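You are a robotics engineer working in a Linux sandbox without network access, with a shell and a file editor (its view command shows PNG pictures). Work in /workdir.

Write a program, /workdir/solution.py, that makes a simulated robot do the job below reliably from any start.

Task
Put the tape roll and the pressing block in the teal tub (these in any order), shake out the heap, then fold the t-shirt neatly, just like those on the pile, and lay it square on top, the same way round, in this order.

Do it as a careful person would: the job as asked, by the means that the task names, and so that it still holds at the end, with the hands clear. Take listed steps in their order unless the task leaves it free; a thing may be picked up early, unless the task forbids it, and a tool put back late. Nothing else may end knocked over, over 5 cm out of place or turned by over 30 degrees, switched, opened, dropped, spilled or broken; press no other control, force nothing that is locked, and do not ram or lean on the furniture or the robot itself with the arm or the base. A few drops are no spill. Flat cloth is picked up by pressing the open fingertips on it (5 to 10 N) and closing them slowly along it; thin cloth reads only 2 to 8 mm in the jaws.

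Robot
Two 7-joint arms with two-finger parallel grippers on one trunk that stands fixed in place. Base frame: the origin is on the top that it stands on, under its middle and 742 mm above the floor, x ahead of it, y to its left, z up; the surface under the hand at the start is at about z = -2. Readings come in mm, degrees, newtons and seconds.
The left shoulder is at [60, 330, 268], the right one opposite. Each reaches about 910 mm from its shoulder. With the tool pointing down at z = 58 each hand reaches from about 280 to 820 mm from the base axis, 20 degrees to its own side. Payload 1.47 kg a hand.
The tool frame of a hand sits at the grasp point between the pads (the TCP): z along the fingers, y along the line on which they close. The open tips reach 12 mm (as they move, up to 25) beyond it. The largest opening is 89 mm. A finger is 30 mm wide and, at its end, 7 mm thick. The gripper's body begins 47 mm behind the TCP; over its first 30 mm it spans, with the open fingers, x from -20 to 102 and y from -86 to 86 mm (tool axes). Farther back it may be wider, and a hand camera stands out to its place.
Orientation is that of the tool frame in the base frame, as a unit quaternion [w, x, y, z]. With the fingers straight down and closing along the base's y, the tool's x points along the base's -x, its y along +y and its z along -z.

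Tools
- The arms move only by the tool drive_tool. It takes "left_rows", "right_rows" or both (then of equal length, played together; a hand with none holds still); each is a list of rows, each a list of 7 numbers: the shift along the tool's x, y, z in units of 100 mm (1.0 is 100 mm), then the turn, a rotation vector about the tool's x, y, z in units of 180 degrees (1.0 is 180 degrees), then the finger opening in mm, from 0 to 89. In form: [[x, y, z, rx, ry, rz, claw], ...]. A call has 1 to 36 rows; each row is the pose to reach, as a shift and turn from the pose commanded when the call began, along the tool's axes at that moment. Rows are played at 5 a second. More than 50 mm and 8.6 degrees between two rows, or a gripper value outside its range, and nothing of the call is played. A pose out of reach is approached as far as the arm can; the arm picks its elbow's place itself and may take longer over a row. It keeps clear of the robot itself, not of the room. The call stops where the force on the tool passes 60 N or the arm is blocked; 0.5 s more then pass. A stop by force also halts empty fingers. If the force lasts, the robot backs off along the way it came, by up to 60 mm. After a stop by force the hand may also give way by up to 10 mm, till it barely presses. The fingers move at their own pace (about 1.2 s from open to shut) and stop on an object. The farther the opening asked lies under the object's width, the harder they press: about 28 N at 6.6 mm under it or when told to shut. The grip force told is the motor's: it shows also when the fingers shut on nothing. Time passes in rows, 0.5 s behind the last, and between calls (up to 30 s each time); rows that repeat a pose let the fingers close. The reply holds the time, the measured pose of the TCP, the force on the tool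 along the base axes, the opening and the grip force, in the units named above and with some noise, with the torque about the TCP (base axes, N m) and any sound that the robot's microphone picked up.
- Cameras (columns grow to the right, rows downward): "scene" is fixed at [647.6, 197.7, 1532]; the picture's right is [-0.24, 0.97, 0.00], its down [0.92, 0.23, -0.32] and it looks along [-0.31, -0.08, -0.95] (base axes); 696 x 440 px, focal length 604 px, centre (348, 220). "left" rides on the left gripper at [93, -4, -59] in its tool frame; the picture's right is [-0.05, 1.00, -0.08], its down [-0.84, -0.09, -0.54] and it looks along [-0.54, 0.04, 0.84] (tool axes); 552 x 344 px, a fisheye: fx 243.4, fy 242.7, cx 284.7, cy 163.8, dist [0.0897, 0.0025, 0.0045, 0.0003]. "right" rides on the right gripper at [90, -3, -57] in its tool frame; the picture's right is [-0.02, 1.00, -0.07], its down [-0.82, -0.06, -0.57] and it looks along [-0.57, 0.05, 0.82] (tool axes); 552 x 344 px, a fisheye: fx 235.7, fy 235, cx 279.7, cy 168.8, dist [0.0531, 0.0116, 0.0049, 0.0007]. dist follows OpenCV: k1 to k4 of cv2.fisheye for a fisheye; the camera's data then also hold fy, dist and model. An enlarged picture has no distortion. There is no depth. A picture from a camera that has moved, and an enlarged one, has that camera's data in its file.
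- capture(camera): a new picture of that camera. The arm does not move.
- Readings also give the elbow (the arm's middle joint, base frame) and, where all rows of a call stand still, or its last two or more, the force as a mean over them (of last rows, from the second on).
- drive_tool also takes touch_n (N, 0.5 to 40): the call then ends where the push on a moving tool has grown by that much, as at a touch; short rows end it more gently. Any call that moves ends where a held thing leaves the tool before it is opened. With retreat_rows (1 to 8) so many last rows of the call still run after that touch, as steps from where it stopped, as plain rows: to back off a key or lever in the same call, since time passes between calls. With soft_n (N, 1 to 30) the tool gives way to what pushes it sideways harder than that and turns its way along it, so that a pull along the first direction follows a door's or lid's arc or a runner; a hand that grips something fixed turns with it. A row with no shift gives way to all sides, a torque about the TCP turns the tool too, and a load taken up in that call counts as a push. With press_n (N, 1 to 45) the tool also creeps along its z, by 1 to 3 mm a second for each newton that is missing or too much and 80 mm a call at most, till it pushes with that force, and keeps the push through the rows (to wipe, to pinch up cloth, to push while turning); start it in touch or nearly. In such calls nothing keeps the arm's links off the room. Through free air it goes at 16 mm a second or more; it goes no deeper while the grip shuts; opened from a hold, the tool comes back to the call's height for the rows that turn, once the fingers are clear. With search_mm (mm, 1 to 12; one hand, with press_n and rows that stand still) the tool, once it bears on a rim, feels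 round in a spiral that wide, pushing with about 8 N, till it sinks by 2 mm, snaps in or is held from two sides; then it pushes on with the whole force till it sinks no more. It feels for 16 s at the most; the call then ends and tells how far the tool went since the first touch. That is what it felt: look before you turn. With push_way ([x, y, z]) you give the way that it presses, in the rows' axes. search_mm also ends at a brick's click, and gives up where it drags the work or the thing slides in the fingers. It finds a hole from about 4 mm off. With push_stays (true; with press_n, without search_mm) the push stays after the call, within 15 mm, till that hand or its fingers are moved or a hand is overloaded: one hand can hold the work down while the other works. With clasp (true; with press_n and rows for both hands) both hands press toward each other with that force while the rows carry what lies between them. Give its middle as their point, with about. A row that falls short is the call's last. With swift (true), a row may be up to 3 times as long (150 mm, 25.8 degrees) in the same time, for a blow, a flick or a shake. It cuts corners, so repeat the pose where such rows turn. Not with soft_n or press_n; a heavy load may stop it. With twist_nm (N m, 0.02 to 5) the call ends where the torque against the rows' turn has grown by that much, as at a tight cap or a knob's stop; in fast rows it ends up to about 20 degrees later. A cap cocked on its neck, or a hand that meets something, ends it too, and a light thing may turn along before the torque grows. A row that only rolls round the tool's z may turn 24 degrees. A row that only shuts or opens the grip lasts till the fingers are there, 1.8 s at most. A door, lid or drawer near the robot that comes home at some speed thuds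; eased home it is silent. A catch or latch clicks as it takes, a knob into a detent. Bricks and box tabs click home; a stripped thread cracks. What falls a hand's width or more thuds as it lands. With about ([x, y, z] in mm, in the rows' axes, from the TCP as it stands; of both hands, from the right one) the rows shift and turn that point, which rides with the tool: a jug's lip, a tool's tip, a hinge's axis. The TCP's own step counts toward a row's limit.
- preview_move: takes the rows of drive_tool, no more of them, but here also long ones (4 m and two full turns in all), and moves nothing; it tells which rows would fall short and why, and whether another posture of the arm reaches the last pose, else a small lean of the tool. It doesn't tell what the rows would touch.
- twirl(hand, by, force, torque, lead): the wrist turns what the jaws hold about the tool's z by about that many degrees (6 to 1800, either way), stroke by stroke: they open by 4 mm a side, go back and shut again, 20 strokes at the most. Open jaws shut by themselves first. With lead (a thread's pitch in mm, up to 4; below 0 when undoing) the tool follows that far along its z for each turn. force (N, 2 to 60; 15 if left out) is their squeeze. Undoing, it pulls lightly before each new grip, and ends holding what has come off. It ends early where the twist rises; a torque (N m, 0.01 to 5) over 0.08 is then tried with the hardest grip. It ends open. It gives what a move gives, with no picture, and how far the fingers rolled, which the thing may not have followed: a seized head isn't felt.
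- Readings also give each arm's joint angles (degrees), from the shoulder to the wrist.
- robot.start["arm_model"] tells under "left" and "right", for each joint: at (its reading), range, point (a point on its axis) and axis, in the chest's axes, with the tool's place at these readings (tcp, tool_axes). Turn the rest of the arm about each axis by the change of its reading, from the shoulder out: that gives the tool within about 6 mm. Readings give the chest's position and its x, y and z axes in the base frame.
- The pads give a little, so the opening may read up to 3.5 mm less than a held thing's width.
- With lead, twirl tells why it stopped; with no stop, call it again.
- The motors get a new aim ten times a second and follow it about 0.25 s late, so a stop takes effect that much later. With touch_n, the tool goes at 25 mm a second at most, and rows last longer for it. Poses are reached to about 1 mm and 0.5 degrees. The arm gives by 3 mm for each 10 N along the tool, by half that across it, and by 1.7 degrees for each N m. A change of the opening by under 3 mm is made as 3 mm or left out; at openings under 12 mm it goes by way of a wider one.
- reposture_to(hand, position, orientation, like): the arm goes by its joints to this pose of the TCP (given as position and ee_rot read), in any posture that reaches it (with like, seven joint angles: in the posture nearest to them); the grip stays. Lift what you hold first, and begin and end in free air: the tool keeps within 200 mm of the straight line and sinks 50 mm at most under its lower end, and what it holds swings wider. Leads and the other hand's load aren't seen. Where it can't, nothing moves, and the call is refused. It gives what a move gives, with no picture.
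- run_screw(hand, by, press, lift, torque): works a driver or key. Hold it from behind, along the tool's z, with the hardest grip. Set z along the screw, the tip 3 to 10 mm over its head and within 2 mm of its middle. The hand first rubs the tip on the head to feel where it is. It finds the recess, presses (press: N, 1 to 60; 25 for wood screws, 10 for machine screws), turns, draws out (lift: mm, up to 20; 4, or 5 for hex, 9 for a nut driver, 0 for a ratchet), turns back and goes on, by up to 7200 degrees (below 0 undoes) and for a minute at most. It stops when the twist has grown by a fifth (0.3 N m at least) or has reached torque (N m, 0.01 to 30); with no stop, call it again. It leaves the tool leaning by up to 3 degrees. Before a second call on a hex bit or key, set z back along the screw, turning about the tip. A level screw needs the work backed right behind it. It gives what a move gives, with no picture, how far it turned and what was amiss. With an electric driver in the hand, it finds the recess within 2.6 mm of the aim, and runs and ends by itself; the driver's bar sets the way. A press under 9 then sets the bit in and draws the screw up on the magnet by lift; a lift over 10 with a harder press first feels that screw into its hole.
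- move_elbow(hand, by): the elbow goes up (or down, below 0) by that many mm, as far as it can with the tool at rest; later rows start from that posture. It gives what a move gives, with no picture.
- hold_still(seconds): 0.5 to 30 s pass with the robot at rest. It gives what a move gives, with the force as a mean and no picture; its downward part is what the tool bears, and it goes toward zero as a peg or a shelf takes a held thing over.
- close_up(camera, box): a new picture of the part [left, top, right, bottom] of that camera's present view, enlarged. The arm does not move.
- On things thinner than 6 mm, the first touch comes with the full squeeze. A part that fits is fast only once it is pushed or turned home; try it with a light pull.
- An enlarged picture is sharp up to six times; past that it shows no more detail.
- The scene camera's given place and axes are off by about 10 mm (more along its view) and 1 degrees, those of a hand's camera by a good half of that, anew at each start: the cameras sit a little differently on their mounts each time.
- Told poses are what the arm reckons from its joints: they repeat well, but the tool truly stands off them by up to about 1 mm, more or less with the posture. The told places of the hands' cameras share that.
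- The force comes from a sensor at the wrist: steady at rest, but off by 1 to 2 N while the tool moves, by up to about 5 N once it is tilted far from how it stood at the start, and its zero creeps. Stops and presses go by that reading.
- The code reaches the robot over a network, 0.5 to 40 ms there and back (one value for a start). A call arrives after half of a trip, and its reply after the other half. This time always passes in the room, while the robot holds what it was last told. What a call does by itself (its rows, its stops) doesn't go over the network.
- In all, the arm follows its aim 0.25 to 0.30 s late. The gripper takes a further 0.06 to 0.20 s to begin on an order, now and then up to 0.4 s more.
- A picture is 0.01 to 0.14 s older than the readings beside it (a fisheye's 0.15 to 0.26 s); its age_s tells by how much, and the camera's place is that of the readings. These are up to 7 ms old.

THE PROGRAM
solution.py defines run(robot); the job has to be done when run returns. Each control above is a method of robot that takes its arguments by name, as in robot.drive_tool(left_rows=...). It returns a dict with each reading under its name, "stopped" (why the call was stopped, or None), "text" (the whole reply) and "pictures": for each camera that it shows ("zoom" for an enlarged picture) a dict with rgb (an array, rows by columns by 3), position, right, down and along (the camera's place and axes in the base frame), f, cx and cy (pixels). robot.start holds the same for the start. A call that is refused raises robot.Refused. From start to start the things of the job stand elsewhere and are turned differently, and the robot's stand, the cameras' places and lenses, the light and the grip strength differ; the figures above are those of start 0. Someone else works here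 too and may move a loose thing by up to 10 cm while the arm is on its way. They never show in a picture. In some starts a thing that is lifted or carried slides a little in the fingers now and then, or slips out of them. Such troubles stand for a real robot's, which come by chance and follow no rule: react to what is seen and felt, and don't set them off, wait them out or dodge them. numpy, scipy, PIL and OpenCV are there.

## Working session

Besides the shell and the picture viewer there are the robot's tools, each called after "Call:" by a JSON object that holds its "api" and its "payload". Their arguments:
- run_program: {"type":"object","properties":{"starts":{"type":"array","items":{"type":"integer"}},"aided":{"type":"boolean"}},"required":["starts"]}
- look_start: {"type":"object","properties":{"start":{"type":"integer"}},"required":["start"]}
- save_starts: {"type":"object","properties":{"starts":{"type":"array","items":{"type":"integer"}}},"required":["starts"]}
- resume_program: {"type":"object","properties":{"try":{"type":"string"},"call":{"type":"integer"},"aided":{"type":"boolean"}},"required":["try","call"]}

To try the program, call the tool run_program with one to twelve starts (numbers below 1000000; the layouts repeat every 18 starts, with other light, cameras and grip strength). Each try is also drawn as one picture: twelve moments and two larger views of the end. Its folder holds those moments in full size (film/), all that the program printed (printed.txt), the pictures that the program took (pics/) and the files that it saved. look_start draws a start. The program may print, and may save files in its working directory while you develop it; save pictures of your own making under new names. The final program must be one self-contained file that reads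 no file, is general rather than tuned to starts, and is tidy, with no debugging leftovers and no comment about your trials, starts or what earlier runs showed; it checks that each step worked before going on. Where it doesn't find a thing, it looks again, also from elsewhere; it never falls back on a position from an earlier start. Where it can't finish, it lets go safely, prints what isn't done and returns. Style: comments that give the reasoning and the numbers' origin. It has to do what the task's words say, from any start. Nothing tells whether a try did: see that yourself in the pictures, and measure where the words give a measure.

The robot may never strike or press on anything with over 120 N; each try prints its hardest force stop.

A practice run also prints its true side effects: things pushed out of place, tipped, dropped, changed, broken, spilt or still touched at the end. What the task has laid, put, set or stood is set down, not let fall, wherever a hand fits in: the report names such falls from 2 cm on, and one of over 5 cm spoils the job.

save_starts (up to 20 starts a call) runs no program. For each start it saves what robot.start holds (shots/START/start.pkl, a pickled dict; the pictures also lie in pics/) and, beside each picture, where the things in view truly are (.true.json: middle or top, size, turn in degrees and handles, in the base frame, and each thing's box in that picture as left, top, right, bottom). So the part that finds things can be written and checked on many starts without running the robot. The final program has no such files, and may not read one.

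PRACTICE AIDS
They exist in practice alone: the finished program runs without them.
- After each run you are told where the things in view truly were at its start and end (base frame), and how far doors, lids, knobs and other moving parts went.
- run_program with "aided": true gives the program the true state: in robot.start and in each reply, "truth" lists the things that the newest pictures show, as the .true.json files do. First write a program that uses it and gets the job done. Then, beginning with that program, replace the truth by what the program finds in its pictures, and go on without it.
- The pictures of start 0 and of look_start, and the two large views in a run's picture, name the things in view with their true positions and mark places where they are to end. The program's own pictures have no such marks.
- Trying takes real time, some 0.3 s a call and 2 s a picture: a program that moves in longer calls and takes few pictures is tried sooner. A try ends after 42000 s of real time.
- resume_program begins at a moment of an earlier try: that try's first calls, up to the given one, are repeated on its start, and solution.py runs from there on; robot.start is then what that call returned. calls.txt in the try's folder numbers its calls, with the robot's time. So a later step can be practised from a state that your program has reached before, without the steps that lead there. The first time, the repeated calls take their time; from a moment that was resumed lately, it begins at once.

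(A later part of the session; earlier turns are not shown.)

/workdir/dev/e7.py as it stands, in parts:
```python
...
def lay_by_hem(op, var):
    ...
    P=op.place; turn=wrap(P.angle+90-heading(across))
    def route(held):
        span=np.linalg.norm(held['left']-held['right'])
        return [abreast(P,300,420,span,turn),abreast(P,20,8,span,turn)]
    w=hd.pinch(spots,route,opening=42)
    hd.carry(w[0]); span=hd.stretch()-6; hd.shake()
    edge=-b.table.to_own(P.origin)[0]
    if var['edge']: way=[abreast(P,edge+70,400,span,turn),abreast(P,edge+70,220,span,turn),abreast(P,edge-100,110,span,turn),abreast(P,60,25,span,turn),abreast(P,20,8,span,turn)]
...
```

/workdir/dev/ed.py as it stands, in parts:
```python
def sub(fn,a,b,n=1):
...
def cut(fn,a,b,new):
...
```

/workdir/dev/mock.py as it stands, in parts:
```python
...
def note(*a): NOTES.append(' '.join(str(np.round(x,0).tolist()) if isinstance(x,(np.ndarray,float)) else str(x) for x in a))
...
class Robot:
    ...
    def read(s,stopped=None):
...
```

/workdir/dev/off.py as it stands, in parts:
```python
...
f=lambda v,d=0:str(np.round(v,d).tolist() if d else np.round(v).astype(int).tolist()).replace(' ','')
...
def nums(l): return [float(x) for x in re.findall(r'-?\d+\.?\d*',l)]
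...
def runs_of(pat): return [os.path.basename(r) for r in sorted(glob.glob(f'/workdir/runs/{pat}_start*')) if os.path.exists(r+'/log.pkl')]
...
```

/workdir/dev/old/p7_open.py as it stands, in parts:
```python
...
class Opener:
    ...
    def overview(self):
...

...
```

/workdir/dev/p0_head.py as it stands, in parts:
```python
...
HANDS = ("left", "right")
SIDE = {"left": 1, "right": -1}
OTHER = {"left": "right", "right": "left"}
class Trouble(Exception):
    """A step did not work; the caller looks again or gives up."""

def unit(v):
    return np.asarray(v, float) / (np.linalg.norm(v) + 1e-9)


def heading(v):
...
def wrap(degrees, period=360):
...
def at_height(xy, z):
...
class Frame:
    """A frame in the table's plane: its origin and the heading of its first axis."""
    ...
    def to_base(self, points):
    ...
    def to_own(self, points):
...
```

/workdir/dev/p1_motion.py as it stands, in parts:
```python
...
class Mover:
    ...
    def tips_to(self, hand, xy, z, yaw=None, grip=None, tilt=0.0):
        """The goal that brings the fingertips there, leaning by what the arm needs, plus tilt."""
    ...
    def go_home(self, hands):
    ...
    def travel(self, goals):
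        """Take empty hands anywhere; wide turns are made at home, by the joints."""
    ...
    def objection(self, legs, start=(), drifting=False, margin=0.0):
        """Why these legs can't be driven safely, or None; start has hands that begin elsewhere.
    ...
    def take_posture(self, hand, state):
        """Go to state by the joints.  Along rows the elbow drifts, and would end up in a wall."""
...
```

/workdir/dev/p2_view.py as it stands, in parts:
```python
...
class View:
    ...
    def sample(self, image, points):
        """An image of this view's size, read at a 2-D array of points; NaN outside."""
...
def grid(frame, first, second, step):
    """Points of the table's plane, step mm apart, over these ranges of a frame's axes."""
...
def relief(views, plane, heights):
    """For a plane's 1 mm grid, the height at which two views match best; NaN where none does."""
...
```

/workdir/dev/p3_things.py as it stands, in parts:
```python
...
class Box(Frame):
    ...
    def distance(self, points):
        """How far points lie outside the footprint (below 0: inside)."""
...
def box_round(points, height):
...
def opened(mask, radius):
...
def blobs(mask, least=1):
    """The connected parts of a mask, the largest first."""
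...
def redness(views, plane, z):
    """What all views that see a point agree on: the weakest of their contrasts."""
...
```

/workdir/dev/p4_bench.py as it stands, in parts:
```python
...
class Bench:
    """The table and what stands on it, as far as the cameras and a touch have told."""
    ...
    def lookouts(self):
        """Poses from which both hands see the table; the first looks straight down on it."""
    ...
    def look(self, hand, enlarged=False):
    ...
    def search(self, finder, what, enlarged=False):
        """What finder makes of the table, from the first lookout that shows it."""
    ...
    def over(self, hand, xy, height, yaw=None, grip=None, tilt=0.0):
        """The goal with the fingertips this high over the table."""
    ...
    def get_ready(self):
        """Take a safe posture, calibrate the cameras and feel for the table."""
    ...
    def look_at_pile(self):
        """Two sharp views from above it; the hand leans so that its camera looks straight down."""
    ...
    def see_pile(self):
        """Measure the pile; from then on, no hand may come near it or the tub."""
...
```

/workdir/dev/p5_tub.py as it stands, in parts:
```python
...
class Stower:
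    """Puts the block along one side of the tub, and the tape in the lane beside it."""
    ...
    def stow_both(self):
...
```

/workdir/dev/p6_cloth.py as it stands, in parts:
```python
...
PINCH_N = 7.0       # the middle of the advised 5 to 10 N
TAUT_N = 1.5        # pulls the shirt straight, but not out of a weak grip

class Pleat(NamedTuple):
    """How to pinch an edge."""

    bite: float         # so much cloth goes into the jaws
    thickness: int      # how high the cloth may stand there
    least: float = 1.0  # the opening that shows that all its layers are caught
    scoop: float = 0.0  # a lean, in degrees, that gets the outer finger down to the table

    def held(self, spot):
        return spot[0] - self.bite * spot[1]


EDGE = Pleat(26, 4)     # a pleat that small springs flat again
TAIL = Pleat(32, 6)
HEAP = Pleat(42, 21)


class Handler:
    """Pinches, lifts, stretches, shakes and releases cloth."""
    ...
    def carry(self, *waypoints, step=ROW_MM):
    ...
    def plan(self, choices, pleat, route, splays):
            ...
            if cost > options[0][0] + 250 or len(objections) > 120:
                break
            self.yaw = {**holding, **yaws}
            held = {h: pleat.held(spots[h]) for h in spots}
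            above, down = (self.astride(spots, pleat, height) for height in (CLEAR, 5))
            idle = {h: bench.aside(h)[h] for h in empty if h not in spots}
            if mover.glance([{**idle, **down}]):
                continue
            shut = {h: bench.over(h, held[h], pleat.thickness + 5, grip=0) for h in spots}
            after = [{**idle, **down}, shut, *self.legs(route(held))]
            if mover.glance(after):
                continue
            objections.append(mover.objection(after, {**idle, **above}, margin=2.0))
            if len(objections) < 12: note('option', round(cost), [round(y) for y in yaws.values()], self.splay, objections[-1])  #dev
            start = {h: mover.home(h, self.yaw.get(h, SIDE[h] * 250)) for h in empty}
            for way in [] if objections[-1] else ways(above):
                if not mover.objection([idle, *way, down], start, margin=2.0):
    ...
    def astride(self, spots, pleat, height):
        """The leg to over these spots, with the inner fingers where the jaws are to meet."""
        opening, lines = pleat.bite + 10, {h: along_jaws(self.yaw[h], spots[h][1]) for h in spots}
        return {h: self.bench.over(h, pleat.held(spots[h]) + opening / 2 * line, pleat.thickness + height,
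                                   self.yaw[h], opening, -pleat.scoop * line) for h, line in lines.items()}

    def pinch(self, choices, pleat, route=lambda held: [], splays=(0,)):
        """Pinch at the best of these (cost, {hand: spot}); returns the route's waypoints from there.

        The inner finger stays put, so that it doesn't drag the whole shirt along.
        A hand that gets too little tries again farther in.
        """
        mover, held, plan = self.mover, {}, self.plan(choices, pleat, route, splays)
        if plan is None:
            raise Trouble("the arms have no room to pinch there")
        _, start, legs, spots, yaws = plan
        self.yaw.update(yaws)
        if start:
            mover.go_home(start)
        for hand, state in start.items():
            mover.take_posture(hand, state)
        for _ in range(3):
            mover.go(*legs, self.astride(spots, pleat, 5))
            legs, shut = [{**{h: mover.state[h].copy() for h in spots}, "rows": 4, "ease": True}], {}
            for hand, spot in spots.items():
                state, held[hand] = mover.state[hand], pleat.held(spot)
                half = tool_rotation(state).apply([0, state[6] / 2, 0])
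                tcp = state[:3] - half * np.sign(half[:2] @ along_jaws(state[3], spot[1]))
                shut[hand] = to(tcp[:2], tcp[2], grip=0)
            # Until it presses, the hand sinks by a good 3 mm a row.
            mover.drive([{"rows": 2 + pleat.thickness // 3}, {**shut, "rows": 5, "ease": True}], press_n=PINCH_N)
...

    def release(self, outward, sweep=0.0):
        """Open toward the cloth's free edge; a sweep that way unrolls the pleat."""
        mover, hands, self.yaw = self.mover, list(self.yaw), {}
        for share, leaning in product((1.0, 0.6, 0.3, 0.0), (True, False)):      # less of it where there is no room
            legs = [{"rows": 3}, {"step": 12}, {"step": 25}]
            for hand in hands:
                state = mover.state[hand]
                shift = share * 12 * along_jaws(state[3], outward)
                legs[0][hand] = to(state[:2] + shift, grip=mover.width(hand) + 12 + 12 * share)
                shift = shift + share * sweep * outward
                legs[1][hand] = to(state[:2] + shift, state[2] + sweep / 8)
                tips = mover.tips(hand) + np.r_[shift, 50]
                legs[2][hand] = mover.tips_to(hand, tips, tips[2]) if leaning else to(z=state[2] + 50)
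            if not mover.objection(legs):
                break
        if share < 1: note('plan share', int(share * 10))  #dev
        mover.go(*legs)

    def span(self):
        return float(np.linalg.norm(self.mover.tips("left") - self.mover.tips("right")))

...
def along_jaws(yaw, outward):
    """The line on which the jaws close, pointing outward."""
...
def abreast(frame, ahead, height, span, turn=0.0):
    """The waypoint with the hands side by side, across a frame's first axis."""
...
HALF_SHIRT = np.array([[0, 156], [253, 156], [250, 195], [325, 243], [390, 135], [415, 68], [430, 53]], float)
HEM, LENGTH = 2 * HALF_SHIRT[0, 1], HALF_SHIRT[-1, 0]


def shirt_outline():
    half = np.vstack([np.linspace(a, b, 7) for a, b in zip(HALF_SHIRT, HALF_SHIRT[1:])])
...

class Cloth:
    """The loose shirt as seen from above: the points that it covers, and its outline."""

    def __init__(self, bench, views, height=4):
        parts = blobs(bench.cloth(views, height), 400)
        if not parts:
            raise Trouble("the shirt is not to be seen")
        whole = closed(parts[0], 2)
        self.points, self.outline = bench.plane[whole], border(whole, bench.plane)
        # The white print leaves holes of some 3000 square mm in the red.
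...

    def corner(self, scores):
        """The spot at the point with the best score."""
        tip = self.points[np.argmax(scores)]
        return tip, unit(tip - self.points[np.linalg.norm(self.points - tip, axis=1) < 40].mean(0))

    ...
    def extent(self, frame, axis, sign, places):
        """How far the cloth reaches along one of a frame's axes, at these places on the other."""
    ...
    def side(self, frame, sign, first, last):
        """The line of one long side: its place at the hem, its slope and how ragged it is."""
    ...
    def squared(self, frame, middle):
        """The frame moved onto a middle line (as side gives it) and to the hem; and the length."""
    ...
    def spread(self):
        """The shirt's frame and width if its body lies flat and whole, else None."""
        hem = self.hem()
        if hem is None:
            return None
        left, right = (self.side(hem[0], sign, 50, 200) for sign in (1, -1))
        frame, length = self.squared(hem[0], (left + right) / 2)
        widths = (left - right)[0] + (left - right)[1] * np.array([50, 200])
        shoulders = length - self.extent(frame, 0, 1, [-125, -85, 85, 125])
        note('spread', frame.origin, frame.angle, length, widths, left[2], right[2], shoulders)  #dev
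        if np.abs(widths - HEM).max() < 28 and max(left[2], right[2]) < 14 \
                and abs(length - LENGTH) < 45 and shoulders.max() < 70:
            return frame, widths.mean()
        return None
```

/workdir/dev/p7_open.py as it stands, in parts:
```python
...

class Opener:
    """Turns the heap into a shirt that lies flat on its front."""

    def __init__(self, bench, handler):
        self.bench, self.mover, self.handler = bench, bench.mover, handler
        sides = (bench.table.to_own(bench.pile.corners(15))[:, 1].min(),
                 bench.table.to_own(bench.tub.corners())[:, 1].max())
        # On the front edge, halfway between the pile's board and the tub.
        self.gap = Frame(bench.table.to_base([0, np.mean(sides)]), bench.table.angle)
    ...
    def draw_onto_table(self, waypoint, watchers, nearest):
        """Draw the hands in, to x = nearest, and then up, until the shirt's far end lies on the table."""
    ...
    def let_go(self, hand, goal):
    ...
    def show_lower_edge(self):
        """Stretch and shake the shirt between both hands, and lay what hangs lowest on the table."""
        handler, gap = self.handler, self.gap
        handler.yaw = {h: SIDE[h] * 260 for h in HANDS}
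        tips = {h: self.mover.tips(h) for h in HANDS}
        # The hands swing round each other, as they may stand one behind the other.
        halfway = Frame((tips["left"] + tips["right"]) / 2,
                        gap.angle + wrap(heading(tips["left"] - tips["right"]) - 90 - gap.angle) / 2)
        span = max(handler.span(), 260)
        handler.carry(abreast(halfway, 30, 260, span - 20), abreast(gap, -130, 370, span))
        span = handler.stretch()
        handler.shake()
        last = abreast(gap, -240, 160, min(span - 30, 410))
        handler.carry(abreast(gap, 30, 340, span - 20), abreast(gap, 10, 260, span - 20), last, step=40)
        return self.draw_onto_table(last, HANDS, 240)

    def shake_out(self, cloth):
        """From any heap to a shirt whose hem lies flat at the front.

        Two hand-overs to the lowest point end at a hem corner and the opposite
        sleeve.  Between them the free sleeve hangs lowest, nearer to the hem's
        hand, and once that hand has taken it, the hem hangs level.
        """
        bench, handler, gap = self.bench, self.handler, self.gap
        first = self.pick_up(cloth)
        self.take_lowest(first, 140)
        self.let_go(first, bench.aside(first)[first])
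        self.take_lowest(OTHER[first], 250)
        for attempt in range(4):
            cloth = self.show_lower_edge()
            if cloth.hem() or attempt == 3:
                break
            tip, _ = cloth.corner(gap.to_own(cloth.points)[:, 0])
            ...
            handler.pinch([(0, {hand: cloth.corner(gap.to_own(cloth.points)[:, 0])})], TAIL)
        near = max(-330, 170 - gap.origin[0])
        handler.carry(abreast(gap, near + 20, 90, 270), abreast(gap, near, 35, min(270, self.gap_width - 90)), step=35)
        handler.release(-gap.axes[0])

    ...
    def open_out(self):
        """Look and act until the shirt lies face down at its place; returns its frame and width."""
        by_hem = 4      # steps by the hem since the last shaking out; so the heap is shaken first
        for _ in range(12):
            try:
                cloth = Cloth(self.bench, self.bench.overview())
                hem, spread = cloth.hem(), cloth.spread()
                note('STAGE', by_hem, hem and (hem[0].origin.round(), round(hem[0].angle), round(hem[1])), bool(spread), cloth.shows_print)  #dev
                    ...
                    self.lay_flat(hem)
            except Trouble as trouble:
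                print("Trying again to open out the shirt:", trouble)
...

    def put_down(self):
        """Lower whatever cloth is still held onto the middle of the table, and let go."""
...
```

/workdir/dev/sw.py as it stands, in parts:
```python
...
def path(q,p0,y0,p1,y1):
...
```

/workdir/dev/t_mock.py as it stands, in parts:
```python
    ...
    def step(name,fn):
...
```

```bash
cd /workdir/dev; cat > drag.py <<'E'
from off import *
for run in runs_of(sys.argv[1]):
    L=open(f'/workdir/runs/{run}/log.txt').read().split('\n'); I=[i for i,l in enumerate(L) if 'STAGE' in l and 'True False' in l]
    for i0 in I:
        out=[]; last=None
        for l in L[i0+1:]:
            if l.startswith('*'):
                if 'STAGE stacked' in l or re.search(r'STAGE \d',l): break
                if 'STAGE' in l: out.append('|')
                continue
            m=re.search(r' T (\S+) (\S+) \S+ \S+ n(\S+) o\S+ h(\d+)',l)
            if not m: continue
            hem=(np.array(nums(m[1]))+nums(m[2]))[:2]/2; n=np.array(nums(m[3]))[:2]; k=l.split()[2]
            if last is not None and k in('drive<carry','drive<release','drive<slide'):
                F=[x.split(',')[2] for x in re.findall(r'\]F(\S+)',l)]
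                out.append(f"{k[6]} n{f(n-last[1])}"+(f" F{','.join(F)}" if k[6]=='c' else f" hem{f(hem-last[0])}" if out.count('|')>1 else ''))
            last=hem,n
        if out: print(run[-2:],' '.join(out))
E
python3 drag.py 014 | cut -c1-175
```

```text
19 c n[-2,2] F1,2 r n[0,1] | c n[0,0] F1,1 r n[0,0] | c n[-225,61] F1,3 r n[-31,9] hem[-22,4] | |
21 c n[0,1] F1,2 r n[-1,0] | c n[-1,0] F0,3 r n[7,16] | c n[-189,104] F3,1
23 c n[0,-1] F2,3 r n[-3,-9] | c n[-1,-2] F0,0 r n[11,41] | c n[-205,41] F3,2 r n[-57,13] hem[0,-1] | c n[148,211] F0,0 c n[-48,138] F0,1 r n[-2,7] hem[-8,11]
25 c n[-1,-2] F0,2 r n[0,-1] | c n[-2,-3] F1,1 r n[1,2] | c n[-228,35] F3,3 r n[-52,8] hem[0,0] | c n[150,340] F0,0 c n[-179,-26] F1,1 r n[-36,-9] hem[-12,-3]
28 c n[3,1] F0,4 r n[-9,-5] | c n[5,-3] F0,2 r n[2,23] | c n[-186,16] F2,5 r n[-28,7] hem[-38,0] | | c n[169,218] F-1,0 c n[-170,42] F1,1 r n[1,-1] hem[1,2] r n[-10,3] hem[-2,
29 c n[0,0] F0,2 r n[0,-2] | c n[-1,0] F0,2 r n[5,18] | c n[-213,46] F2,1 r n[-44,10] hem[0,0] | c n[247,282] F-1,0 c n[-185,-7] F0,1 r n[-24,-3] hem[-20,0]
30 c n[0,-2] F1,1 r n[1,-2] | c n[-1,1] F0,2 r n[0,-1] | c n[-243,8] F3,5 r n[-46,1] hem[-24,0] | c n[189,386] F-1,-1 c n[-167,-75] F1,1 r n[-9,-5] hem[-12,-10]
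32 c n[0,-1] F1,1 r n[0,0] | c n[0,0] F0,2 r n[1,22] | c n[-203,-11] F5,4 r n[-60,-1] hem[-2,-1] | c n[139,311] F0,0 c n[-145,-43] F1,1 r n[-21,-9] hem[-14,-4]
33 c n[1,-1] F0,1 r n[0,-1] | c n[0,-1] F1,1 r n[0,0] | c n[-242,-34] F3,4 r n[-34,-2] hem[2,2] | c n[120,390] F0,0 c n[-159,-44] F1,0 r n[-3,-1] hem[-12,0] r n[-7,-5] hem[-8,
34 c n[0,0] F2,2 r n[-1,1] | c n[0,0] F1,1 r n[-2,4] | c n[-219,-21] F2,2 r n[-53,-5] hem[-3,2] | c n[124,326] F0,1 c n[-167,-8] F1,1 r n[-15,1] hem[-8,-2]
38 c n[1,0] F1,1 r n[-3,-1] | c n[0,1] F0,1 r n[0,4] | c n[-204,-20] F2,3 r n[-39,-5] hem[-18,0] | c n[147,367] F-1,0 c n[-153,-26] F0,1 r n[-30,-4] hem[-3,-3]
```

```bash
cd /workdir/dev; cat ed.py build.sh; cat > /tmp/e.py <<'E'
import sys; sys.path.insert(0,'/workdir/dev')
from ed import *
F='p6_cloth.py'
sub(F,"    scoop: float = 0.0  # a lean, in degrees, that gets the outer finger down to the table\n","    base: float = 0.0   # the height of what it lies on\n")
sub(F,"shut = {h: bench.over(h, held[h], pleat.thickness + 5, grip=0) for h in spots}","shut = {h: bench.over(h, held[h], pleat.base + pleat.thickness + 5, grip=0) for h in spots}")
sub(F,"""        opening, lines = pleat.bite + 10, {h: along_jaws(self.yaw[h], spots[h][1]) for h in spots}
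        return {h: self.bench.over(h, pleat.held(spots[h]) + opening / 2 * line, pleat.thickness + height,
                                   self.yaw[h], opening, -pleat.scoop * line) for h, line in lines.items()}
""","""        opening, height = pleat.bite + 10, pleat.base + pleat.thickness + height
        return {h: self.bench.over(h, pleat.held(spot) + opening / 2 * along_jaws(self.yaw[h], spot[1]),
                                   height, self.yaw[h], opening) for h, spot in spots.items()}

    def approach(self, choices, pleat, route, splays=(0,)):
        \"\"\"Take the postures for the best of these (cost, {hand: spot}); returns it and the legs to there.\"\"\"
        plan = self.plan(choices, pleat, route, splays)
        if plan is None:
            raise Trouble("the arms have no room to take the cloth there")
        _, start, legs, spots, yaws = plan
        self.yaw.update(yaws)
        if start:
            self.mover.go_home(start)
        for hand, state in start.items():
            self.mover.take_posture(hand, state)
        return spots, legs

    def slide(self, frame, goal, pairs):
        \"\"\"Press on one of these pairs of places in a frame, and push the cloth until that frame is at goal.

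        Cloth holds better on cloth than on the table, so all layers move as one.
        \"\"\"
        mover, turn = self.mover, wrap(goal.angle - frame.angle)

        def route(held):
            frames = {share * turn + 1e-6 * share: Frame(frame.origin + share * (goal.origin - frame.origin), frame.angle + share * turn)
                      for share in (1 / 3, 2 / 3, 1)}
            return [{h: (step.to_base(frame.to_own(xy)), STROKE.thickness + 5, step.angle - frame.angle)
                     for h, xy in held.items()} for step in frames.values()]

        choices = [(10 * rank, {h: (frame.to_base(place), frame.axes[0]) for h, place in zip(HANDS, pair)})
                   for rank, pair in enumerate(pairs)]
        spots, legs = self.approach(choices, STROKE, route)
        mover.go(*legs, self.astride(spots, STROKE, 5))
        mover.go({"rows": 7}, *self.legs(route({h: mover.tips(h) for h in HANDS}), step=14), press_n=SLIDE_N)
        self.yaw = {}
        mover.go({**{h: self.bench.over(h, mover.tips(h), CLEAR) for h in HANDS}, "step": 25})
""")
sub(F,"""        def route(held):
            frames = {share * turn + 1e-6 * share: Frame(frame.origin + share * (goal.origin - frame.origin), frame.angle + share * turn)
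                      for share in (1 / 3, 2 / 3, 1)}
            return [{h: (step.to_base(frame.to_own(xy)), STROKE.thickness + 5, step.angle - frame.angle)
                     for h, xy in held.items()} for step in frames.values()]
""","""        def route(held):
            return [{h: (step.to_base(frame.to_own(xy)), STROKE.thickness + 5, step.angle - frame.angle)
                     for h, xy in held.items()} for step in steps]
""")
sub(F,"""        mover, turn = self.mover, wrap(goal.angle - frame.angle)
""","""        mover, shift, turn = self.mover, goal.origin - frame.origin, wrap(goal.angle - frame.angle)
        steps = [Frame(frame.origin + share * shift, frame.angle + share * turn) for share in (1 / 3, 2 / 3, 1)]
""")
cut(F,"        mover, held, plan = self.mover, {}, self.plan(choices, pleat, route, splays)\n","        for _ in range(3):\n            mover.go(*legs, self.astride(spots, pleat, 5))","""        mover, held = self.mover, {}
        spots, legs = self.approach(choices, pleat, route, splays)
""")
sub(F,'"""Pinch at the best of these (cost, {hand: spot}); returns the route\'s waypoints from there.','"""Pinch at the best of these choices; returns the route\'s waypoints from there.')
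sub(F,"TAUT_N = 1.5 ","SLIDE_N = 3.0       # just over the force sensor's error in motion\nTAUT_N = 1.5 ")
sub(F,"HEAP = Pleat(42, 21)\n","HEAP = Pleat(42, 21)\nSTROKE = Pleat(10, 20)  # for fingers that only press\n")
cut(F,"    def release(self, outward, sweep=0.0):","    def span(self):",'''    def release(self, outward, sweep=0.0, rise=3.0):
        """Open toward the cloth's free edge; a sweep that way unrolls the pleat.

        A finger that rises as it sweeps lets a roll turn, where a level one would push it along.
        """
        mover, hands, self.yaw = self.mover, list(self.yaw), {}
        for share, leaning in product((1.0, 0.6, 0.3, 0.0), (True, False)):      # less of it where there is no room
            legs = [{"rows": 3}, {"step": 12}, {"step": 12}, {"step": 25}]
            for hand in hands:
                state = mover.state[hand]
                shift, stroke = share * 12 * along_jaws(state[3], outward), share * sweep * outward
                legs[0][hand] = to(state[:2] + shift, grip=mover.width(hand) + 12 + 12 * share)
                legs[1][hand] = to(state[:2] + shift + 0.3 * stroke, state[2] + 0.8 * rise)
                legs[2][hand] = to(state[:2] + shift + stroke, state[2] + rise)
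                tips = mover.tips(hand) + np.r_[shift + stroke, 50]
                legs[3][hand] = mover.tips_to(hand, tips, tips[2]) if leaning else to(z=state[2] + 50)
            if not mover.objection(legs):
                break
        if share < 1: note('plan share', int(share * 10))  #dev
        mover.go(*legs)

''')
sub(F,"HEM, LENGTH = 2 * HALF_SHIRT[0, 1], HALF_SHIRT[-1, 0]\n","""HEM, LENGTH = 2 * HALF_SHIRT[0, 1], HALF_SHIRT[-1, 0]
DIAGONAL = 470.0        # only a hem corner and the opposite sleeve are held farther apart than this
COLLAR_RADIUS = 54.0    # of the front collar's arch, about the middle of the neck
""")
sub(F,'''class Cloth:
''','''def find_collar(views, packet, z):
    """The middle of the neck in a packet's frame, and how plainly the front collar shows round it.

    The grain is the way that the picture's edges run, as a complex number of
    twice their angle.  Rib and seams of a collar that lies flat follow an arch at
    its top and on both flanks (0.5 and more); doubled back, they run straight (0.2).
    """
    plane, grain = grid(packet, (-130, 0), (-110, 110), 1.0), 0
    for view in views:
        grey = view.sample(view.log[..., 0], at_height(plane, z))
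        along, across = (ndimage.gaussian_filter(grey, 1.2, order) for order in ((1, 0), (0, 1)))
        edges = np.nan_to_num(along + 1j * across) ** 2
        grain = grain + ndimage.gaussian_filter(edges, 2.5) / (ndimage.gaussian_filter(abs(edges), 2.5) + 0.008 ** 2)
    offsets, parts = np.add.outer(np.arange(-70, 71), 1j * np.arange(-70, 71)), []
    for middle in (-52, 0, 52):
        sector = (abs(abs(offsets) - COLLAR_RADIUS) < 12) & (abs(np.angle(offsets, deg=True) - middle) < 16)
        arch = sector * np.exp(2j * np.angle(offsets)) / sector.sum() / len(views)
        parts.append(cv2.filter2D(grain.real, -1, arch.real) + cv2.filter2D(grain.imag, -1, arch.imag))
    score, places = np.min(parts, 0)[:60, 70:-70], plane[:60, 70:-70]
    return packet.to_own(places[np.unravel_index(score.argmax(), score.shape)]), score.max()


class Cloth:
''')
F='p7_open.py'
sub(F,"and lay what hangs lowest on the table.\"\"\"","and lay what hangs lowest on the table.\n\n        Returns the cloth that lies there and the stretched span.\n        \"\"\"")
sub(F,"return self.draw_onto_table(last, HANDS, 240)","return self.draw_onto_table(last, HANDS, 240), span")
cut(F,"        for attempt in range(4):\n            cloth = self.show_lower_edge()","        near = max(-330","""        hand = None
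        for attempt in range(5):
            cloth, span = self.show_lower_edge()
            if cloth.hem() or attempt == 4:
                break
            ahead, across = gap.to_own(cloth.points).T
            if hand and span < DIAGONAL:    # or one hand would go to and fro between two corners
                ahead[SIDE[hand] * across > 0] -= 500
            tip = cloth.points[ahead.argmax()]
            hand = "left" if gap.to_own(tip)[1] > 0 else "right"
            note('lowest', tip, gap.to_own(tip))  #dev
            handler.carry(abreast(gap, -270, self.mover.tips(hand)[2] - 70, 280))
            self.let_go(hand, bench.over(hand, tip + [0, SIDE[hand] * 70], 220))
            cloth = Cloth(bench, [bench.look(hand)])
            astray = np.maximum(np.linalg.norm(cloth.points - tip, axis=1) - 90, 0)
            handler.pinch([(0, {hand: cloth.corner(gap.to_own(cloth.points)[:, 0] - astray)})], TAIL)
""")
sub(F,"""        for _ in range(12):
            try:
                cloth = Cloth(self.bench, self.bench.overview())
""","""        for _ in range(14):
            if self.mover.reading["time"] > PATIENCE:
                break
            try:
                cloth = self.bench.search(lambda views, *_: Cloth.seen(self.bench, views), "shirt", enlarged=True)
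""")
sub(F,"            except Trouble as trouble:","            except MISHAPS as trouble:")
sub(F,"class Opener:","PATIENCE = 1900.0       # seconds; a round of shaking out, folding and stacking takes about 450\n\n\nclass Opener:")
sub('p6_cloth.py','''    def corner(self, scores):''','''    @classmethod
    def seen(cls, bench, views):
        """The shirt, or None if less shows than half of the smallest heap."""
        return cls(bench, views) if blobs(bench.cloth(views), 2500) else None

    def corner(self, scores):''')
sub('p0_head.py','''def unit(v):''','''MISHAPS = (Trouble, ValueError, IndexError, cv2.error)      # fits to a picture that shows nothing fail so


def unit(v):''')
sub('p5_tub.py',"except Trouble as trouble","except MISHAPS as trouble")
E
python3 /tmp/e.py
cat > p8_fold.py <<'E'
# ---------------------------------------------------------------- folding and stacking

# A fold's path as (way across, height), in radii: flatter than a half circle, so it doesn't pull.
ARC = ((0.6, 0.45), (0.0, 0.8), (-0.6, 0.5), (-1.0, 0.0))
SHOULDER = Pleat(40, 8, 3)      # deep enough to catch the turned-in side too
PACKET = Pleat(50, 18, 4)       # both halves, even if one ends a little short
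STACKED = Pleat(40, 30, base=PILE_HEIGHT)
SHOULDER_END = LENGTH - 7       # the strip's length beside the collar
BEND = 24.0                     # the cloth that the thick fold across takes up
NEAT_MM, STICKING_MM = 25.0, 15.0       # the task's measures
PLAIN_COLLAR = 0.28                     # see find_collar


class Folder:
    """Folds the sides onto the back and the collar onto the hem, and stacks the packet."""

    def __init__(self, bench, handler):
        self.bench, self.mover, self.handler = bench, bench.mover, handler

    def fold_side(self, cloth, frame, sign, heights):
        """Turn in one side, by the hem corner and the sleeve, and let go of them at these heights."""
        line = self.bench.pile.size[1] / 2
        outward, own = sign * frame.axes[1], frame.to_own(cloth.points) * [1, sign]
        corner = frame.to_base([22, np.median(cloth.extent(frame, 1, sign, [14, 22, 30]))])
        sleeve, choices = own[own[:, 0] > 240], []
        # If the tub or the pile is too near the cloth's edge, a pinch farther in does as well.
        for inward, low, hand in product(range(0, 90, 12), (0, 15), HANDS):
            reach = sleeve[:, 1].max() - 3 - inward
            middle = np.median(sleeve[np.abs(sleeve[:, 1] - reach + EDGE.bite / 2) < 5, 0])
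            choices.append((inward + 4 * low, {hand: (corner - low * outward, outward),
                                               OTHER[hand]: (frame.to_base([middle, sign * reach]), outward)}))

        def route(held):
            waypoints = [{} for _ in ARC]
            for hand, (along, out) in zip(held, frame.to_own(list(held.values())) * [1, sign]):
                for waypoint, (across, up) in zip(waypoints, ARC):
                    waypoint[hand] = (frame.to_base([along, sign * (line + across * (out - line))]),
                                      max(15 + up * (out - line), heights[int(along > 200)]), 0)
            return waypoints

        self.handler.carry(*self.handler.pinch(choices, EDGE, route), step=25)
        self.handler.release(-outward, EDGE.bite, VAR['side_rise'])

    def fold_sides(self, frame):
        """Make a strip as wide as the pile; returns its frame."""
        before = Cloth(self.bench, self.bench.overview())
        self.fold_side(before, frame, 1, (15, 24))
        cloth = Cloth(self.bench, self.bench.overview())
        frame, _ = cloth.squared(frame, cloth.side(frame, -1, 40, 210) - before.side(frame, -1, 40, 210))
        edge = cloth.extent(frame, 1, 1, [40, 200, 360])
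        note('STAGE first', edge)  #dev
        if np.abs(edge - self.bench.pile.size[1] / 2).max() > 1.5 * NEAT_MM:
            raise Trouble("the first side has not folded in")
        # The second sleeve is let go higher, or the fingers would drag the shirt by the first.
        self.fold_side(cloth, frame, -1, (17, 36))
        return frame

    def see_strip(self, frame):
        """The strip's cloth, frame and width."""
        cloth = Cloth(self.bench, self.bench.overview(), 8)
        left, right = (cloth.side(frame, sign, 30, 330) for sign in (1, -1))
        frame, length = cloth.squared(frame, (left + right) / 2)
        widths = (left - right)[0] + (left - right)[1] * np.array([30, 330])
        note('STAGE strip', frame.origin, frame.angle, length, widths, left[2], right[2])  #dev
        if max(*np.abs(widths - self.bench.pile.size[1]), left[2], right[2]) > 1.5 * NEAT_MM:
            raise Trouble("the sides have not folded to a strip")
        return cloth, frame, widths.mean()

    def fold_across(self, frame):
        """Take the shoulders over to the hem; returns the packet's heading."""
        cloth, frame, width = self.see_strip(frame)
        places = np.array([1, -1]) * (width / 2 - 17)
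        overhang = self.bench.table.to_own(frame.to_base([[LENGTH, place] for place in places]))[:, 0].max()
        if overhang > 8:    # shoulders that droop over the table's edge can't be pinched
            self.handler.slide(frame, Frame(frame.to_base([-overhang - 15, 0]), frame.angle),
                               [[(LENGTH - overhang - 30, place) for place in places]])
            cloth, frame, _ = self.see_strip(frame)
        ends = cloth.extent(frame, 0, 1, places)
        rucked = max(SHOULDER_END - ends.mean(), 0) if overhang > 8 else 0
        note('ends', ends, overhang, rucked)  #dev
        line = (ends.mean() + rucked - BEND) / 2
        # First the strip is drawn away from the robot, where two hands have room side by side.
        ahead = Frame(frame.to_base([np.clip(250 - frame.origin[0], 0, 200), 0]), frame.angle)

        def route(held):
            radii = {h: frame.to_own(xy)[0] + rucked - line for h, xy in held.items()}
            return [{h: (ahead.to_base([line + across * radii[h], place]), max(20 + up * radii[h], VAR['cross_end']), 0)
                     for h, place in zip(HANDS, places)} for across, up in ((0.98, 0.1), *ARC)]

        spots = {h: (frame.to_base(spot), frame.axes[0]) for h, spot in zip(HANDS, zip(ends, places))}
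        self.handler.carry(*self.handler.pinch([(0, spots)], SHOULDER, route), step=25)
        self.handler.release(-frame.axes[0], VAR['cross_sweep'], VAR['cross_rise'])
        return frame.angle

    def see_packet(self, angle):
        """The packet, with its first axis from the collar to the fold (about at this angle), and its flaws."""
        bench, views = self.bench, self.bench.overview()
        cloth = Cloth(bench, views, 15)
        box = box_round(cloth.points, 0)
        frame = Frame(box.origin, angle + wrap(box.angle - angle, 90))
        left, right = (cloth.side(frame, sign, -70, 70) for sign in (1, -1))
        frame, length = cloth.squared(frame, (left + right) / 2)
        packet = Box(frame.to_base([length / 2, 0]), frame.angle, (length, (left - right)[0]), 0)
        size = np.ptp(packet.to_own(cloth.points), axis=0)
        neck, plain = find_collar(views, packet, bench.level + 20)
        note('STAGE packet', frame.origin, frame.angle, size, packet.distance(cloth.points).max(), neck, round(plain, 2) * 100, packet.size[::-1])  #dev
        # A fifth of each measure is kept in hand, for the pictures' error and for the stacking.
        return packet, faults({
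            "its size differs from the pile's": np.abs(size - bench.pile.size).max() > 0.8 * NEAT_MM,
            "something sticks out": packet.distance(cloth.points).max() > STICKING_MM,
            "the collar does not lie flat": plain < PLAIN_COLLAR,
            "the collar is off the middle": abs(neck[1]) > 0.8 * NEAT_MM})

    def carrying(self, packet):
        """The pinch that lifts the packet by its open end and lays it on the pile, fold first."""
        pile, (length, width) = self.bench.pile, packet.size
        corners = [(packet.to_base([-length / 2, sign * (width / 2 - 22)]), -packet.axes[0]) for sign in (1, -1)]
        choices = [(0, dict(zip(HANDS, pair))) for pair in (corners, corners[::-1])
                   if unit(pair[0][0] - pair[1][0])[1] > -0.65]

        def route(held):
            own = {h: packet.to_own(xy) for h, xy in held.items()}
            hanging = length / 2 - np.mean([along for along, _ in own.values()])
            lift = [{h: (packet.to_base(own[h] + [hanging * ahead, 0]), height, 0) for h in HANDS}
                    for ahead, height in ((0.25, 0.6 * hanging), (0.7, hanging + PILE_HEIGHT + 45))]
            return lift + [{h: (pile.to_base(own[h] + [hanging * ahead, 0]),
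                                PILE_HEIGHT + 14 + hanging * up, wrap(pile.angle - packet.angle)) for h in HANDS}
                           for ahead, up in ((1.05, 1.2), (1.05, 1), (0.65, 0.8), (0.32, 0.5), (0.1, 0.2), (0, 0))]

        return choices, PACKET, route, (0, 10, 20)

    def handy_place(self, packet):
        """Where the packet is best picked up: two arms side by side can't turn it by any angle."""
        ahead = min(360, self.bench.table.origin[0] - 150) - packet.origin[0]
        turns = np.linspace(0, wrap(self.bench.pile.angle - packet.angle), 6)
        places = [(50 + abs(turn) / 5, Box(packet.origin + [ahead, 0], packet.angle + turn, packet.size, 0))
                  for turn in turns]
        best = (np.inf, packet)
        for cost, place in [(0, packet), *places]:
            plan = cost < best[0] and self.handler.plan(*self.carrying(place))
            if plan and plan[0] + cost < best[0]:
                best = (plan[0] + cost, place)
        return best[1]

    def stack(self, packet):
        pile = self.bench.see_pile()
        for _ in range(3):
            place = self.handy_place(packet)
            if place is packet:
                break
            note('plan swivel', place.angle - packet.angle, place.origin - packet.origin)  #dev
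            skew = 60 * np.clip((place.angle + packet.angle) / 80, -1, 1)      # keeps the hands side by side
            self.handler.slide(packet, place, [[(along, 66), (-along, -66)] for along in (skew, 60, -60)])
            packet, _ = self.see_packet(place.angle)
            if self.handler.plan(*self.carrying(packet)):
                break
        way = self.handler.pinch(*self.carrying(packet))
        self.handler.carry(*way[:3], step=25)
        self.handler.carry(*way[3:], step=20)
        self.handler.release(-pile.axes[0], VAR['packet_sweep'], 8)

    def stack_flaws(self):
        """What is wrong with the shirt on the pile."""
        bench, pile = self.bench, self.bench.pile
        views, top = bench.look_at_pile(), bench.level + PILE_HEIGHT
        plane = grid(pile, (-180, 180), (-170, 170), 2)
        parts = blobs(opened(redness(views, plane, top + 12) > CLOTH_RED, 1))
        beyond = pile.distance(plane[parts[0]]).max()
        neck, plain = find_collar(views, pile, top + 20)
        heights = relief(views, grid(pile, (-60, 60), (-55, 55), 1.0), top + np.arange(-10, 70, 2.0)) - top
        note('STAGE stacked', beyond, neck, round(plain, 2) * 100, np.isfinite(heights).mean() * 100, np.nanpercentile(heights, [50, 90]))  #dev
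        return faults({
            "it is not on the pile": (heights < 6).mean() > 0.5,
            "it is lumpy": (heights > 20 + NEAT_MM).mean() > 0.2,
            "it reaches over the pile's edge": beyond > NEAT_MM - 3,
            "the collar does not lie flat": plain < PLAIN_COLLAR,
            "the collar is not over the others": np.abs(neck + [pile.size[0] / 2 - 5, 0]).max() > NEAT_MM})

    def take_back(self):
        """Pinch the shirt's upper layers and lift it off the pile, unless it lies on the table."""
        if Cloth.seen(self.bench, self.bench.overview()) is None:
            pile = self.bench.pile
            choices = [(0, {"left": (pile.origin + 20 * way, way)}) for way in pile.axes]
            self.handler.carry(*self.handler.pinch(choices, STACKED, lambda held: [{"left": (held["left"], 400, 0)}]))


def faults(tests):
    return "; ".join(what for what, failed in tests.items() if failed)


E
cat > p9_run.py <<'E'
# ---------------------------------------------------------------- the job

ROUNDS = 4


def do_shirt(bench):
    """Shake out, fold and stack, and begin again as long as the result isn't neat."""
    bench.see_pile()
    handler = Handler(bench)
    opener, folder = Opener(bench, handler), Folder(bench, handler)
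    for left in reversed(range(ROUNDS)):
        frame = opener.open_out()
        # With no time for another round, a packet with flaws is better stacked than undone.
        last = not left or bench.mover.reading["time"] > PATIENCE - 550
        try:
            packet, flaws = folder.see_packet(folder.fold_across(folder.fold_sides(frame)))
            if last or not flaws:
                folder.stack(packet)
                flaws = folder.stack_flaws()
                if not flaws:
                    return
                if not last:
                    folder.take_back()
        except MISHAPS as trouble:
            flaws = str(trouble)
        note('TROUBLE', flaws)  #dev
        opener.put_down()
        if last:
            raise Trouble(flaws)
        print("Folding the shirt again:", flaws)


def run(robot):
    bench = Bench(robot)
    undone = ["tape roll and block into the tub", "shirt shaken out, folded neatly and stacked"]
    try:
        bench.get_ready()
        Stower(bench).stow_both()
        undone.pop(0)
        do_shirt(bench)
        print("Done.")
    except MISHAPS as trouble:
        print(f"Not done: {'; '.join(undone)} ({trouble})")
    try:
        bench.mover.travel(bench.lookouts()[0])
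    except Trouble as trouble:
        print("The hands could not be drawn back:", trouble)
E
python3 - <<'E'
import sys; sys.path.insert(0,'/workdir/dev')
from ed import *
F='p7_open.py'
sub(F,"returns its frame and width.","returns its frame.")
sub(F,"""abs(wrap(spread[0].angle - self.place.angle)) < 15 \\
                    and np.linalg.norm(spread[0].origin - self.place.origin) < 45""","""abs(wrap(spread.angle - self.place.angle)) < 15 \\
                    and np.linalg.norm(spread.origin - self.place.origin) < 45""")
F='p6_cloth.py'
sub(F,"The shirt's frame and width if","The shirt's frame if"); sub(F,"            return frame, widths.mean()\n        return None","            return frame\n        return None")
E
cat mock.py t_mock.py mk.sh
```

```text
def sub(fn,a,b,n=1):
    s=open(fn).read(); assert s.count(a)>=1,(fn,a); assert n!=1 or s.count(a)==1,('many',fn,a); open(fn,'w').write(s.replace(a,b))
def between(fn,a,b,new):
    s=open(fn).read(); i=s.index(a); j=s.index(b,i+1) if b else len(s); open(fn,'w').write(s[:i]+new+s[j:])
def cut(fn,a,b,new):
    s=open(fn).read(); i=s.index(a); j=s.index(b,i); open(fn,'w').write(s[:i]+new+s[j:])
#!/bin/sh
cd /workdir/dev; cat p[0-8]_*.py $1 devlog.py > ../solution.py; python3 -m py_compile ../solution.py
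"""Kinematic mock: rows are played on the arm model; perception is stubbed by the test."""
import os,pickle,sys,time,numpy as np
src=open('/workdir/solution.py').read().split('# ---- development only')[0]
exec(compile(src,'solution.py','exec'))
NOTES=[]
def note(*a): NOTES.append(' '.join(str(np.round(x,0).tolist()) if isinstance(x,(np.ndarray,float)) else str(x) for x in a))
def snap(*a): pass
L=pickle.load(open('/workdir/dev/layouts.pkl','rb'))
class Robot:
    class Refused(Exception): pass
    def __init__(s,k):
        s.start=dict(L[k][3]); s.things=dict(L[k][2]); s.t=0; s.tc=0; s.span=490; s.rep=0
        s.arms={h:Arm(s.start['arm_model'][h],np.array(s.start['chest position'])) for h in HANDS}
        s.q={h:np.radians(s.start[h+'_joint angles']) for h in HANDS}; s.w={h:89 for h in HANDS}
    def read(s,stopped=None):
        r={'stopped':stopped,'time':s.t}
        for h in HANDS:
            p,R,_,_=s.arms[h].forward(s.q[h])
            r.update({h+'_position':p,h+'_ee_rot':np.roll(Rotation.from_matrix(R).as_quat(),1),h+'_joint angles':np.degrees(s.q[h]),h+'_gripper_width':max(s.w[h],4),h+'_contact_force':[0,0,0],h+'_grasp_force':28})
        if os.environ.get('V'):
            f=sys._getframe(2); st=[]
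            while f and len(st)<3: st.append(f.f_code.co_name); f=f.f_back
            print('<'.join(st[1:])[:24].ljust(24),*[str(r[h+'_position'].round().astype(int).tolist()+r[h+'_joint angles'].round().astype(int).tolist()[:6]).replace(' ','') for h in HANDS])
        return r
    def move_elbow(s,hand,by): s.q[hand]=s.arms[hand].posture(s.mover.state[hand]); return s.read()
    def capture(s,**k): pass
    def reposture_to(s,hand,like,**k): s.q[hand]=np.radians(like); s.rep+=1; return s.read()
    def drive_tool(s,**k):
        hs=[h for h in HANDS if h+'_rows' in k]; P={h:s.arms[h].forward(s.q[h])[:2] for h in hs}; assert hs
        n=len(k[hs[0]+'_rows']); s.t+=0.5+0.2*n; s.tc+=(0.5+0.2*n)*(min(s.w.values())==0)
        for i in range(n):
            for h in hs:
                r=np.array(k[h+'_rows'][i]); p=P[h][0]+P[h][1]@r[:3]*100; R=Rotation.from_matrix(P[h][1])*Rotation.from_rotvec(r[3:6]*np.pi)
                fz=R.apply([0,0,1.]); st=np.r_[p,0,unit(fz[:2])*np.degrees(np.arccos(np.clip(-fz[2],-1,1))),0]; st[3]-=(tool_rotation(st).inv()*R).as_rotvec(degrees=True)[2]
                s.q[h]=s.arms[h].follow(s.q[h],st); s.w[h]=r[6]
            if 'touch_n' in k and i==min(3,n-1): return s.read('as was asked')
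        return s.read()
def bench(k):
    r=Robot(k); b=Bench.__new__(Bench); b.robot=r; T=L[k][2]
    r.mover=b.mover=Mover(r); b.set_table(Frame([620,0],0)); b.level=-3
    t=T['teal tub']; b.tub=Box(t['top'],wrap(t['yaw']+90,180),np.array(t['size'][::-1])+10,41)
    t=T.get('folded orange t-shirt') or {'centre':[400,260],'corners':[[0,0],[0,0],[0,1],[0,0]]}; c=np.array(t['corners']); b.pile=Box(t['centre'],{1:79,5:-73,10:-15}.get(k,heading(c[2]-c[3])-90),(214,184),46)
    b.look=lambda *a,**k:None
    first=b.lookouts()[0]; b.mover.go({'right':first['right']})
    for h in HANDS[::-1]: b.mover.take_posture(h,first[h])
    b.set_table(Frame(L[k][0],L[k][1])); b.top=b.pile; b.pile=Box(b.top.to_base([-3,-3]),b.top.angle,(222,192),46); globals()['measure_pile']=lambda *a:b.pile; b.see_pile()
    return b
import mock
from mock import *
import traceback
RealCloth=Cloth
def poly_cloth(b,P):
    own=(b.table.to_own(P)-[-570,-560])/2; m=np.zeros(b.plane.shape[:2],np.uint8); cv2.fillPoly(m,[own[:,::-1].round().astype(np.int32)],1)
    b.cloth=lambda *a:m>0
    return RealCloth(b,None)
def circle(c,r): return c+r*towards(np.arange(0,360,20)).T
def rect(F,x0,x1,w): return F.to_base([[x0,w/2],[x1,w/2],[x1,-w/2],[x0,-w/2]])
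ONLY=os.environ.get('ONLY')
for k in map(int,sys.argv[1:]):
    t0=time.time(); NOTES.clear(); b=bench(k); hd=Handler(b); op=Opener(b,hd); fo=Folder(b,hd); rng=np.random.default_rng(k); Q=[]
    mock.Cloth=lambda *a:poly_cloth(b,Q.pop(0))
    G,P,O=op.gap,op.place,shirt_outline()
    def step(name,fn):
        if ONLY and name not in ONLY: return
        try: b.overview(); fn()
        except Trouble as e:
            print('  TROUBLE',name,(NOTES[-1] if 'NOWAY' in NOTES[-1] else str(e)).replace(' too close at','').replace(', ',',').replace('(','').replace(')','').replace('array','').replace('.','').replace('  ',' '),*[f.name for f in traceback.extract_tb(e.__traceback__)][3:])
            if os.environ.get('OPT'): print(*[n.replace('array','').replace('.','').replace(' ','') for n in NOTES if n.startswith('option')][:],sep='\n')
            try: op.put_down()
            except Trouble as e: print('  PUT DOWN',e)
    Q[:]=[circle(G.to_base([-150,0])+rng.normal(0,20,2),50),circle(G.to_base([-110,0])+rng.normal(0,10,2),50)]+[circle(G.to_base([-100,80*(-1)**k]),50)]*2+[rect(G,-250,-40,312)]
    step('shake',lambda:op.shake_out(poly_cloth(b,circle(b.table.to_base([-260,-50]),110))))
    step('flat',lambda:op.lay_flat(poly_cloth(b,G.to_base([[-40,156],[-40,-156],[-200,-156],[-300,0],[-200,156]])).hem()))
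    step('over',lambda:op.turn_over(poly_cloth(b,P.to_base(O)).hem()))
    A=Frame(G.to_base([-190,0]),G.angle-90); e=max(-130,70-op.gap_width/2)-26
    step('again',lambda:op.lay_flat((Frame(A.to_base([e,0]),A.angle),312)))
    Q[:]=[P.to_base(O),P.to_base(np.minimum(O,[999,88])),P.to_base(np.clip(O,[0,-88],[999,88]))]
    step('sides',lambda:fo.fold_sides(P,312,184))
    step('cross',lambda:fo.fold_across(poly_cloth(b,P.to_base(np.clip(O,[0,-88],[999,88]))),P,430,184))
    P=Frame(P.to_base([np.clip(240-P.origin[0],0,130),0]),P.angle); b.pile=Box(b.pile.origin,float(os.environ.get('H',b.pile.angle)),b.pile.size,46); sp=fo.see_packet; fo.see_packet=lambda a:(Q.insert(0,rect(Frame(P.to_base([100,0]),a),-105,105,184)),sp(a))[1]
    step('stack',lambda:fo.stack(P.angle))
    ob=[n for n in NOTES if n.startswith('obj')]
    print(k,f'cpu {time.time()-t0:.0f} t {b.robot.t:.0f} cloth {b.robot.tc:.0f}',op.place.origin,P.angle,len(ob),' '.join(n[5:].split(' [')[0].replace("'left': ",'').replace("'right': ",'').replace(' ','') for n in NOTES if n.startswith('plan')),flush=True)
#!/bin/bash
cd /workdir/dev; ./build.sh ${E:-e9.py}; (timeout 560 python3 t_mock.py $1 > /tmp/o1 2>&1 & timeout 560 python3 t_mock.py $2 >/tmp/o2 2>&1; wait); cat /tmp/o1 /tmp/o2 | cut -c1-400
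```

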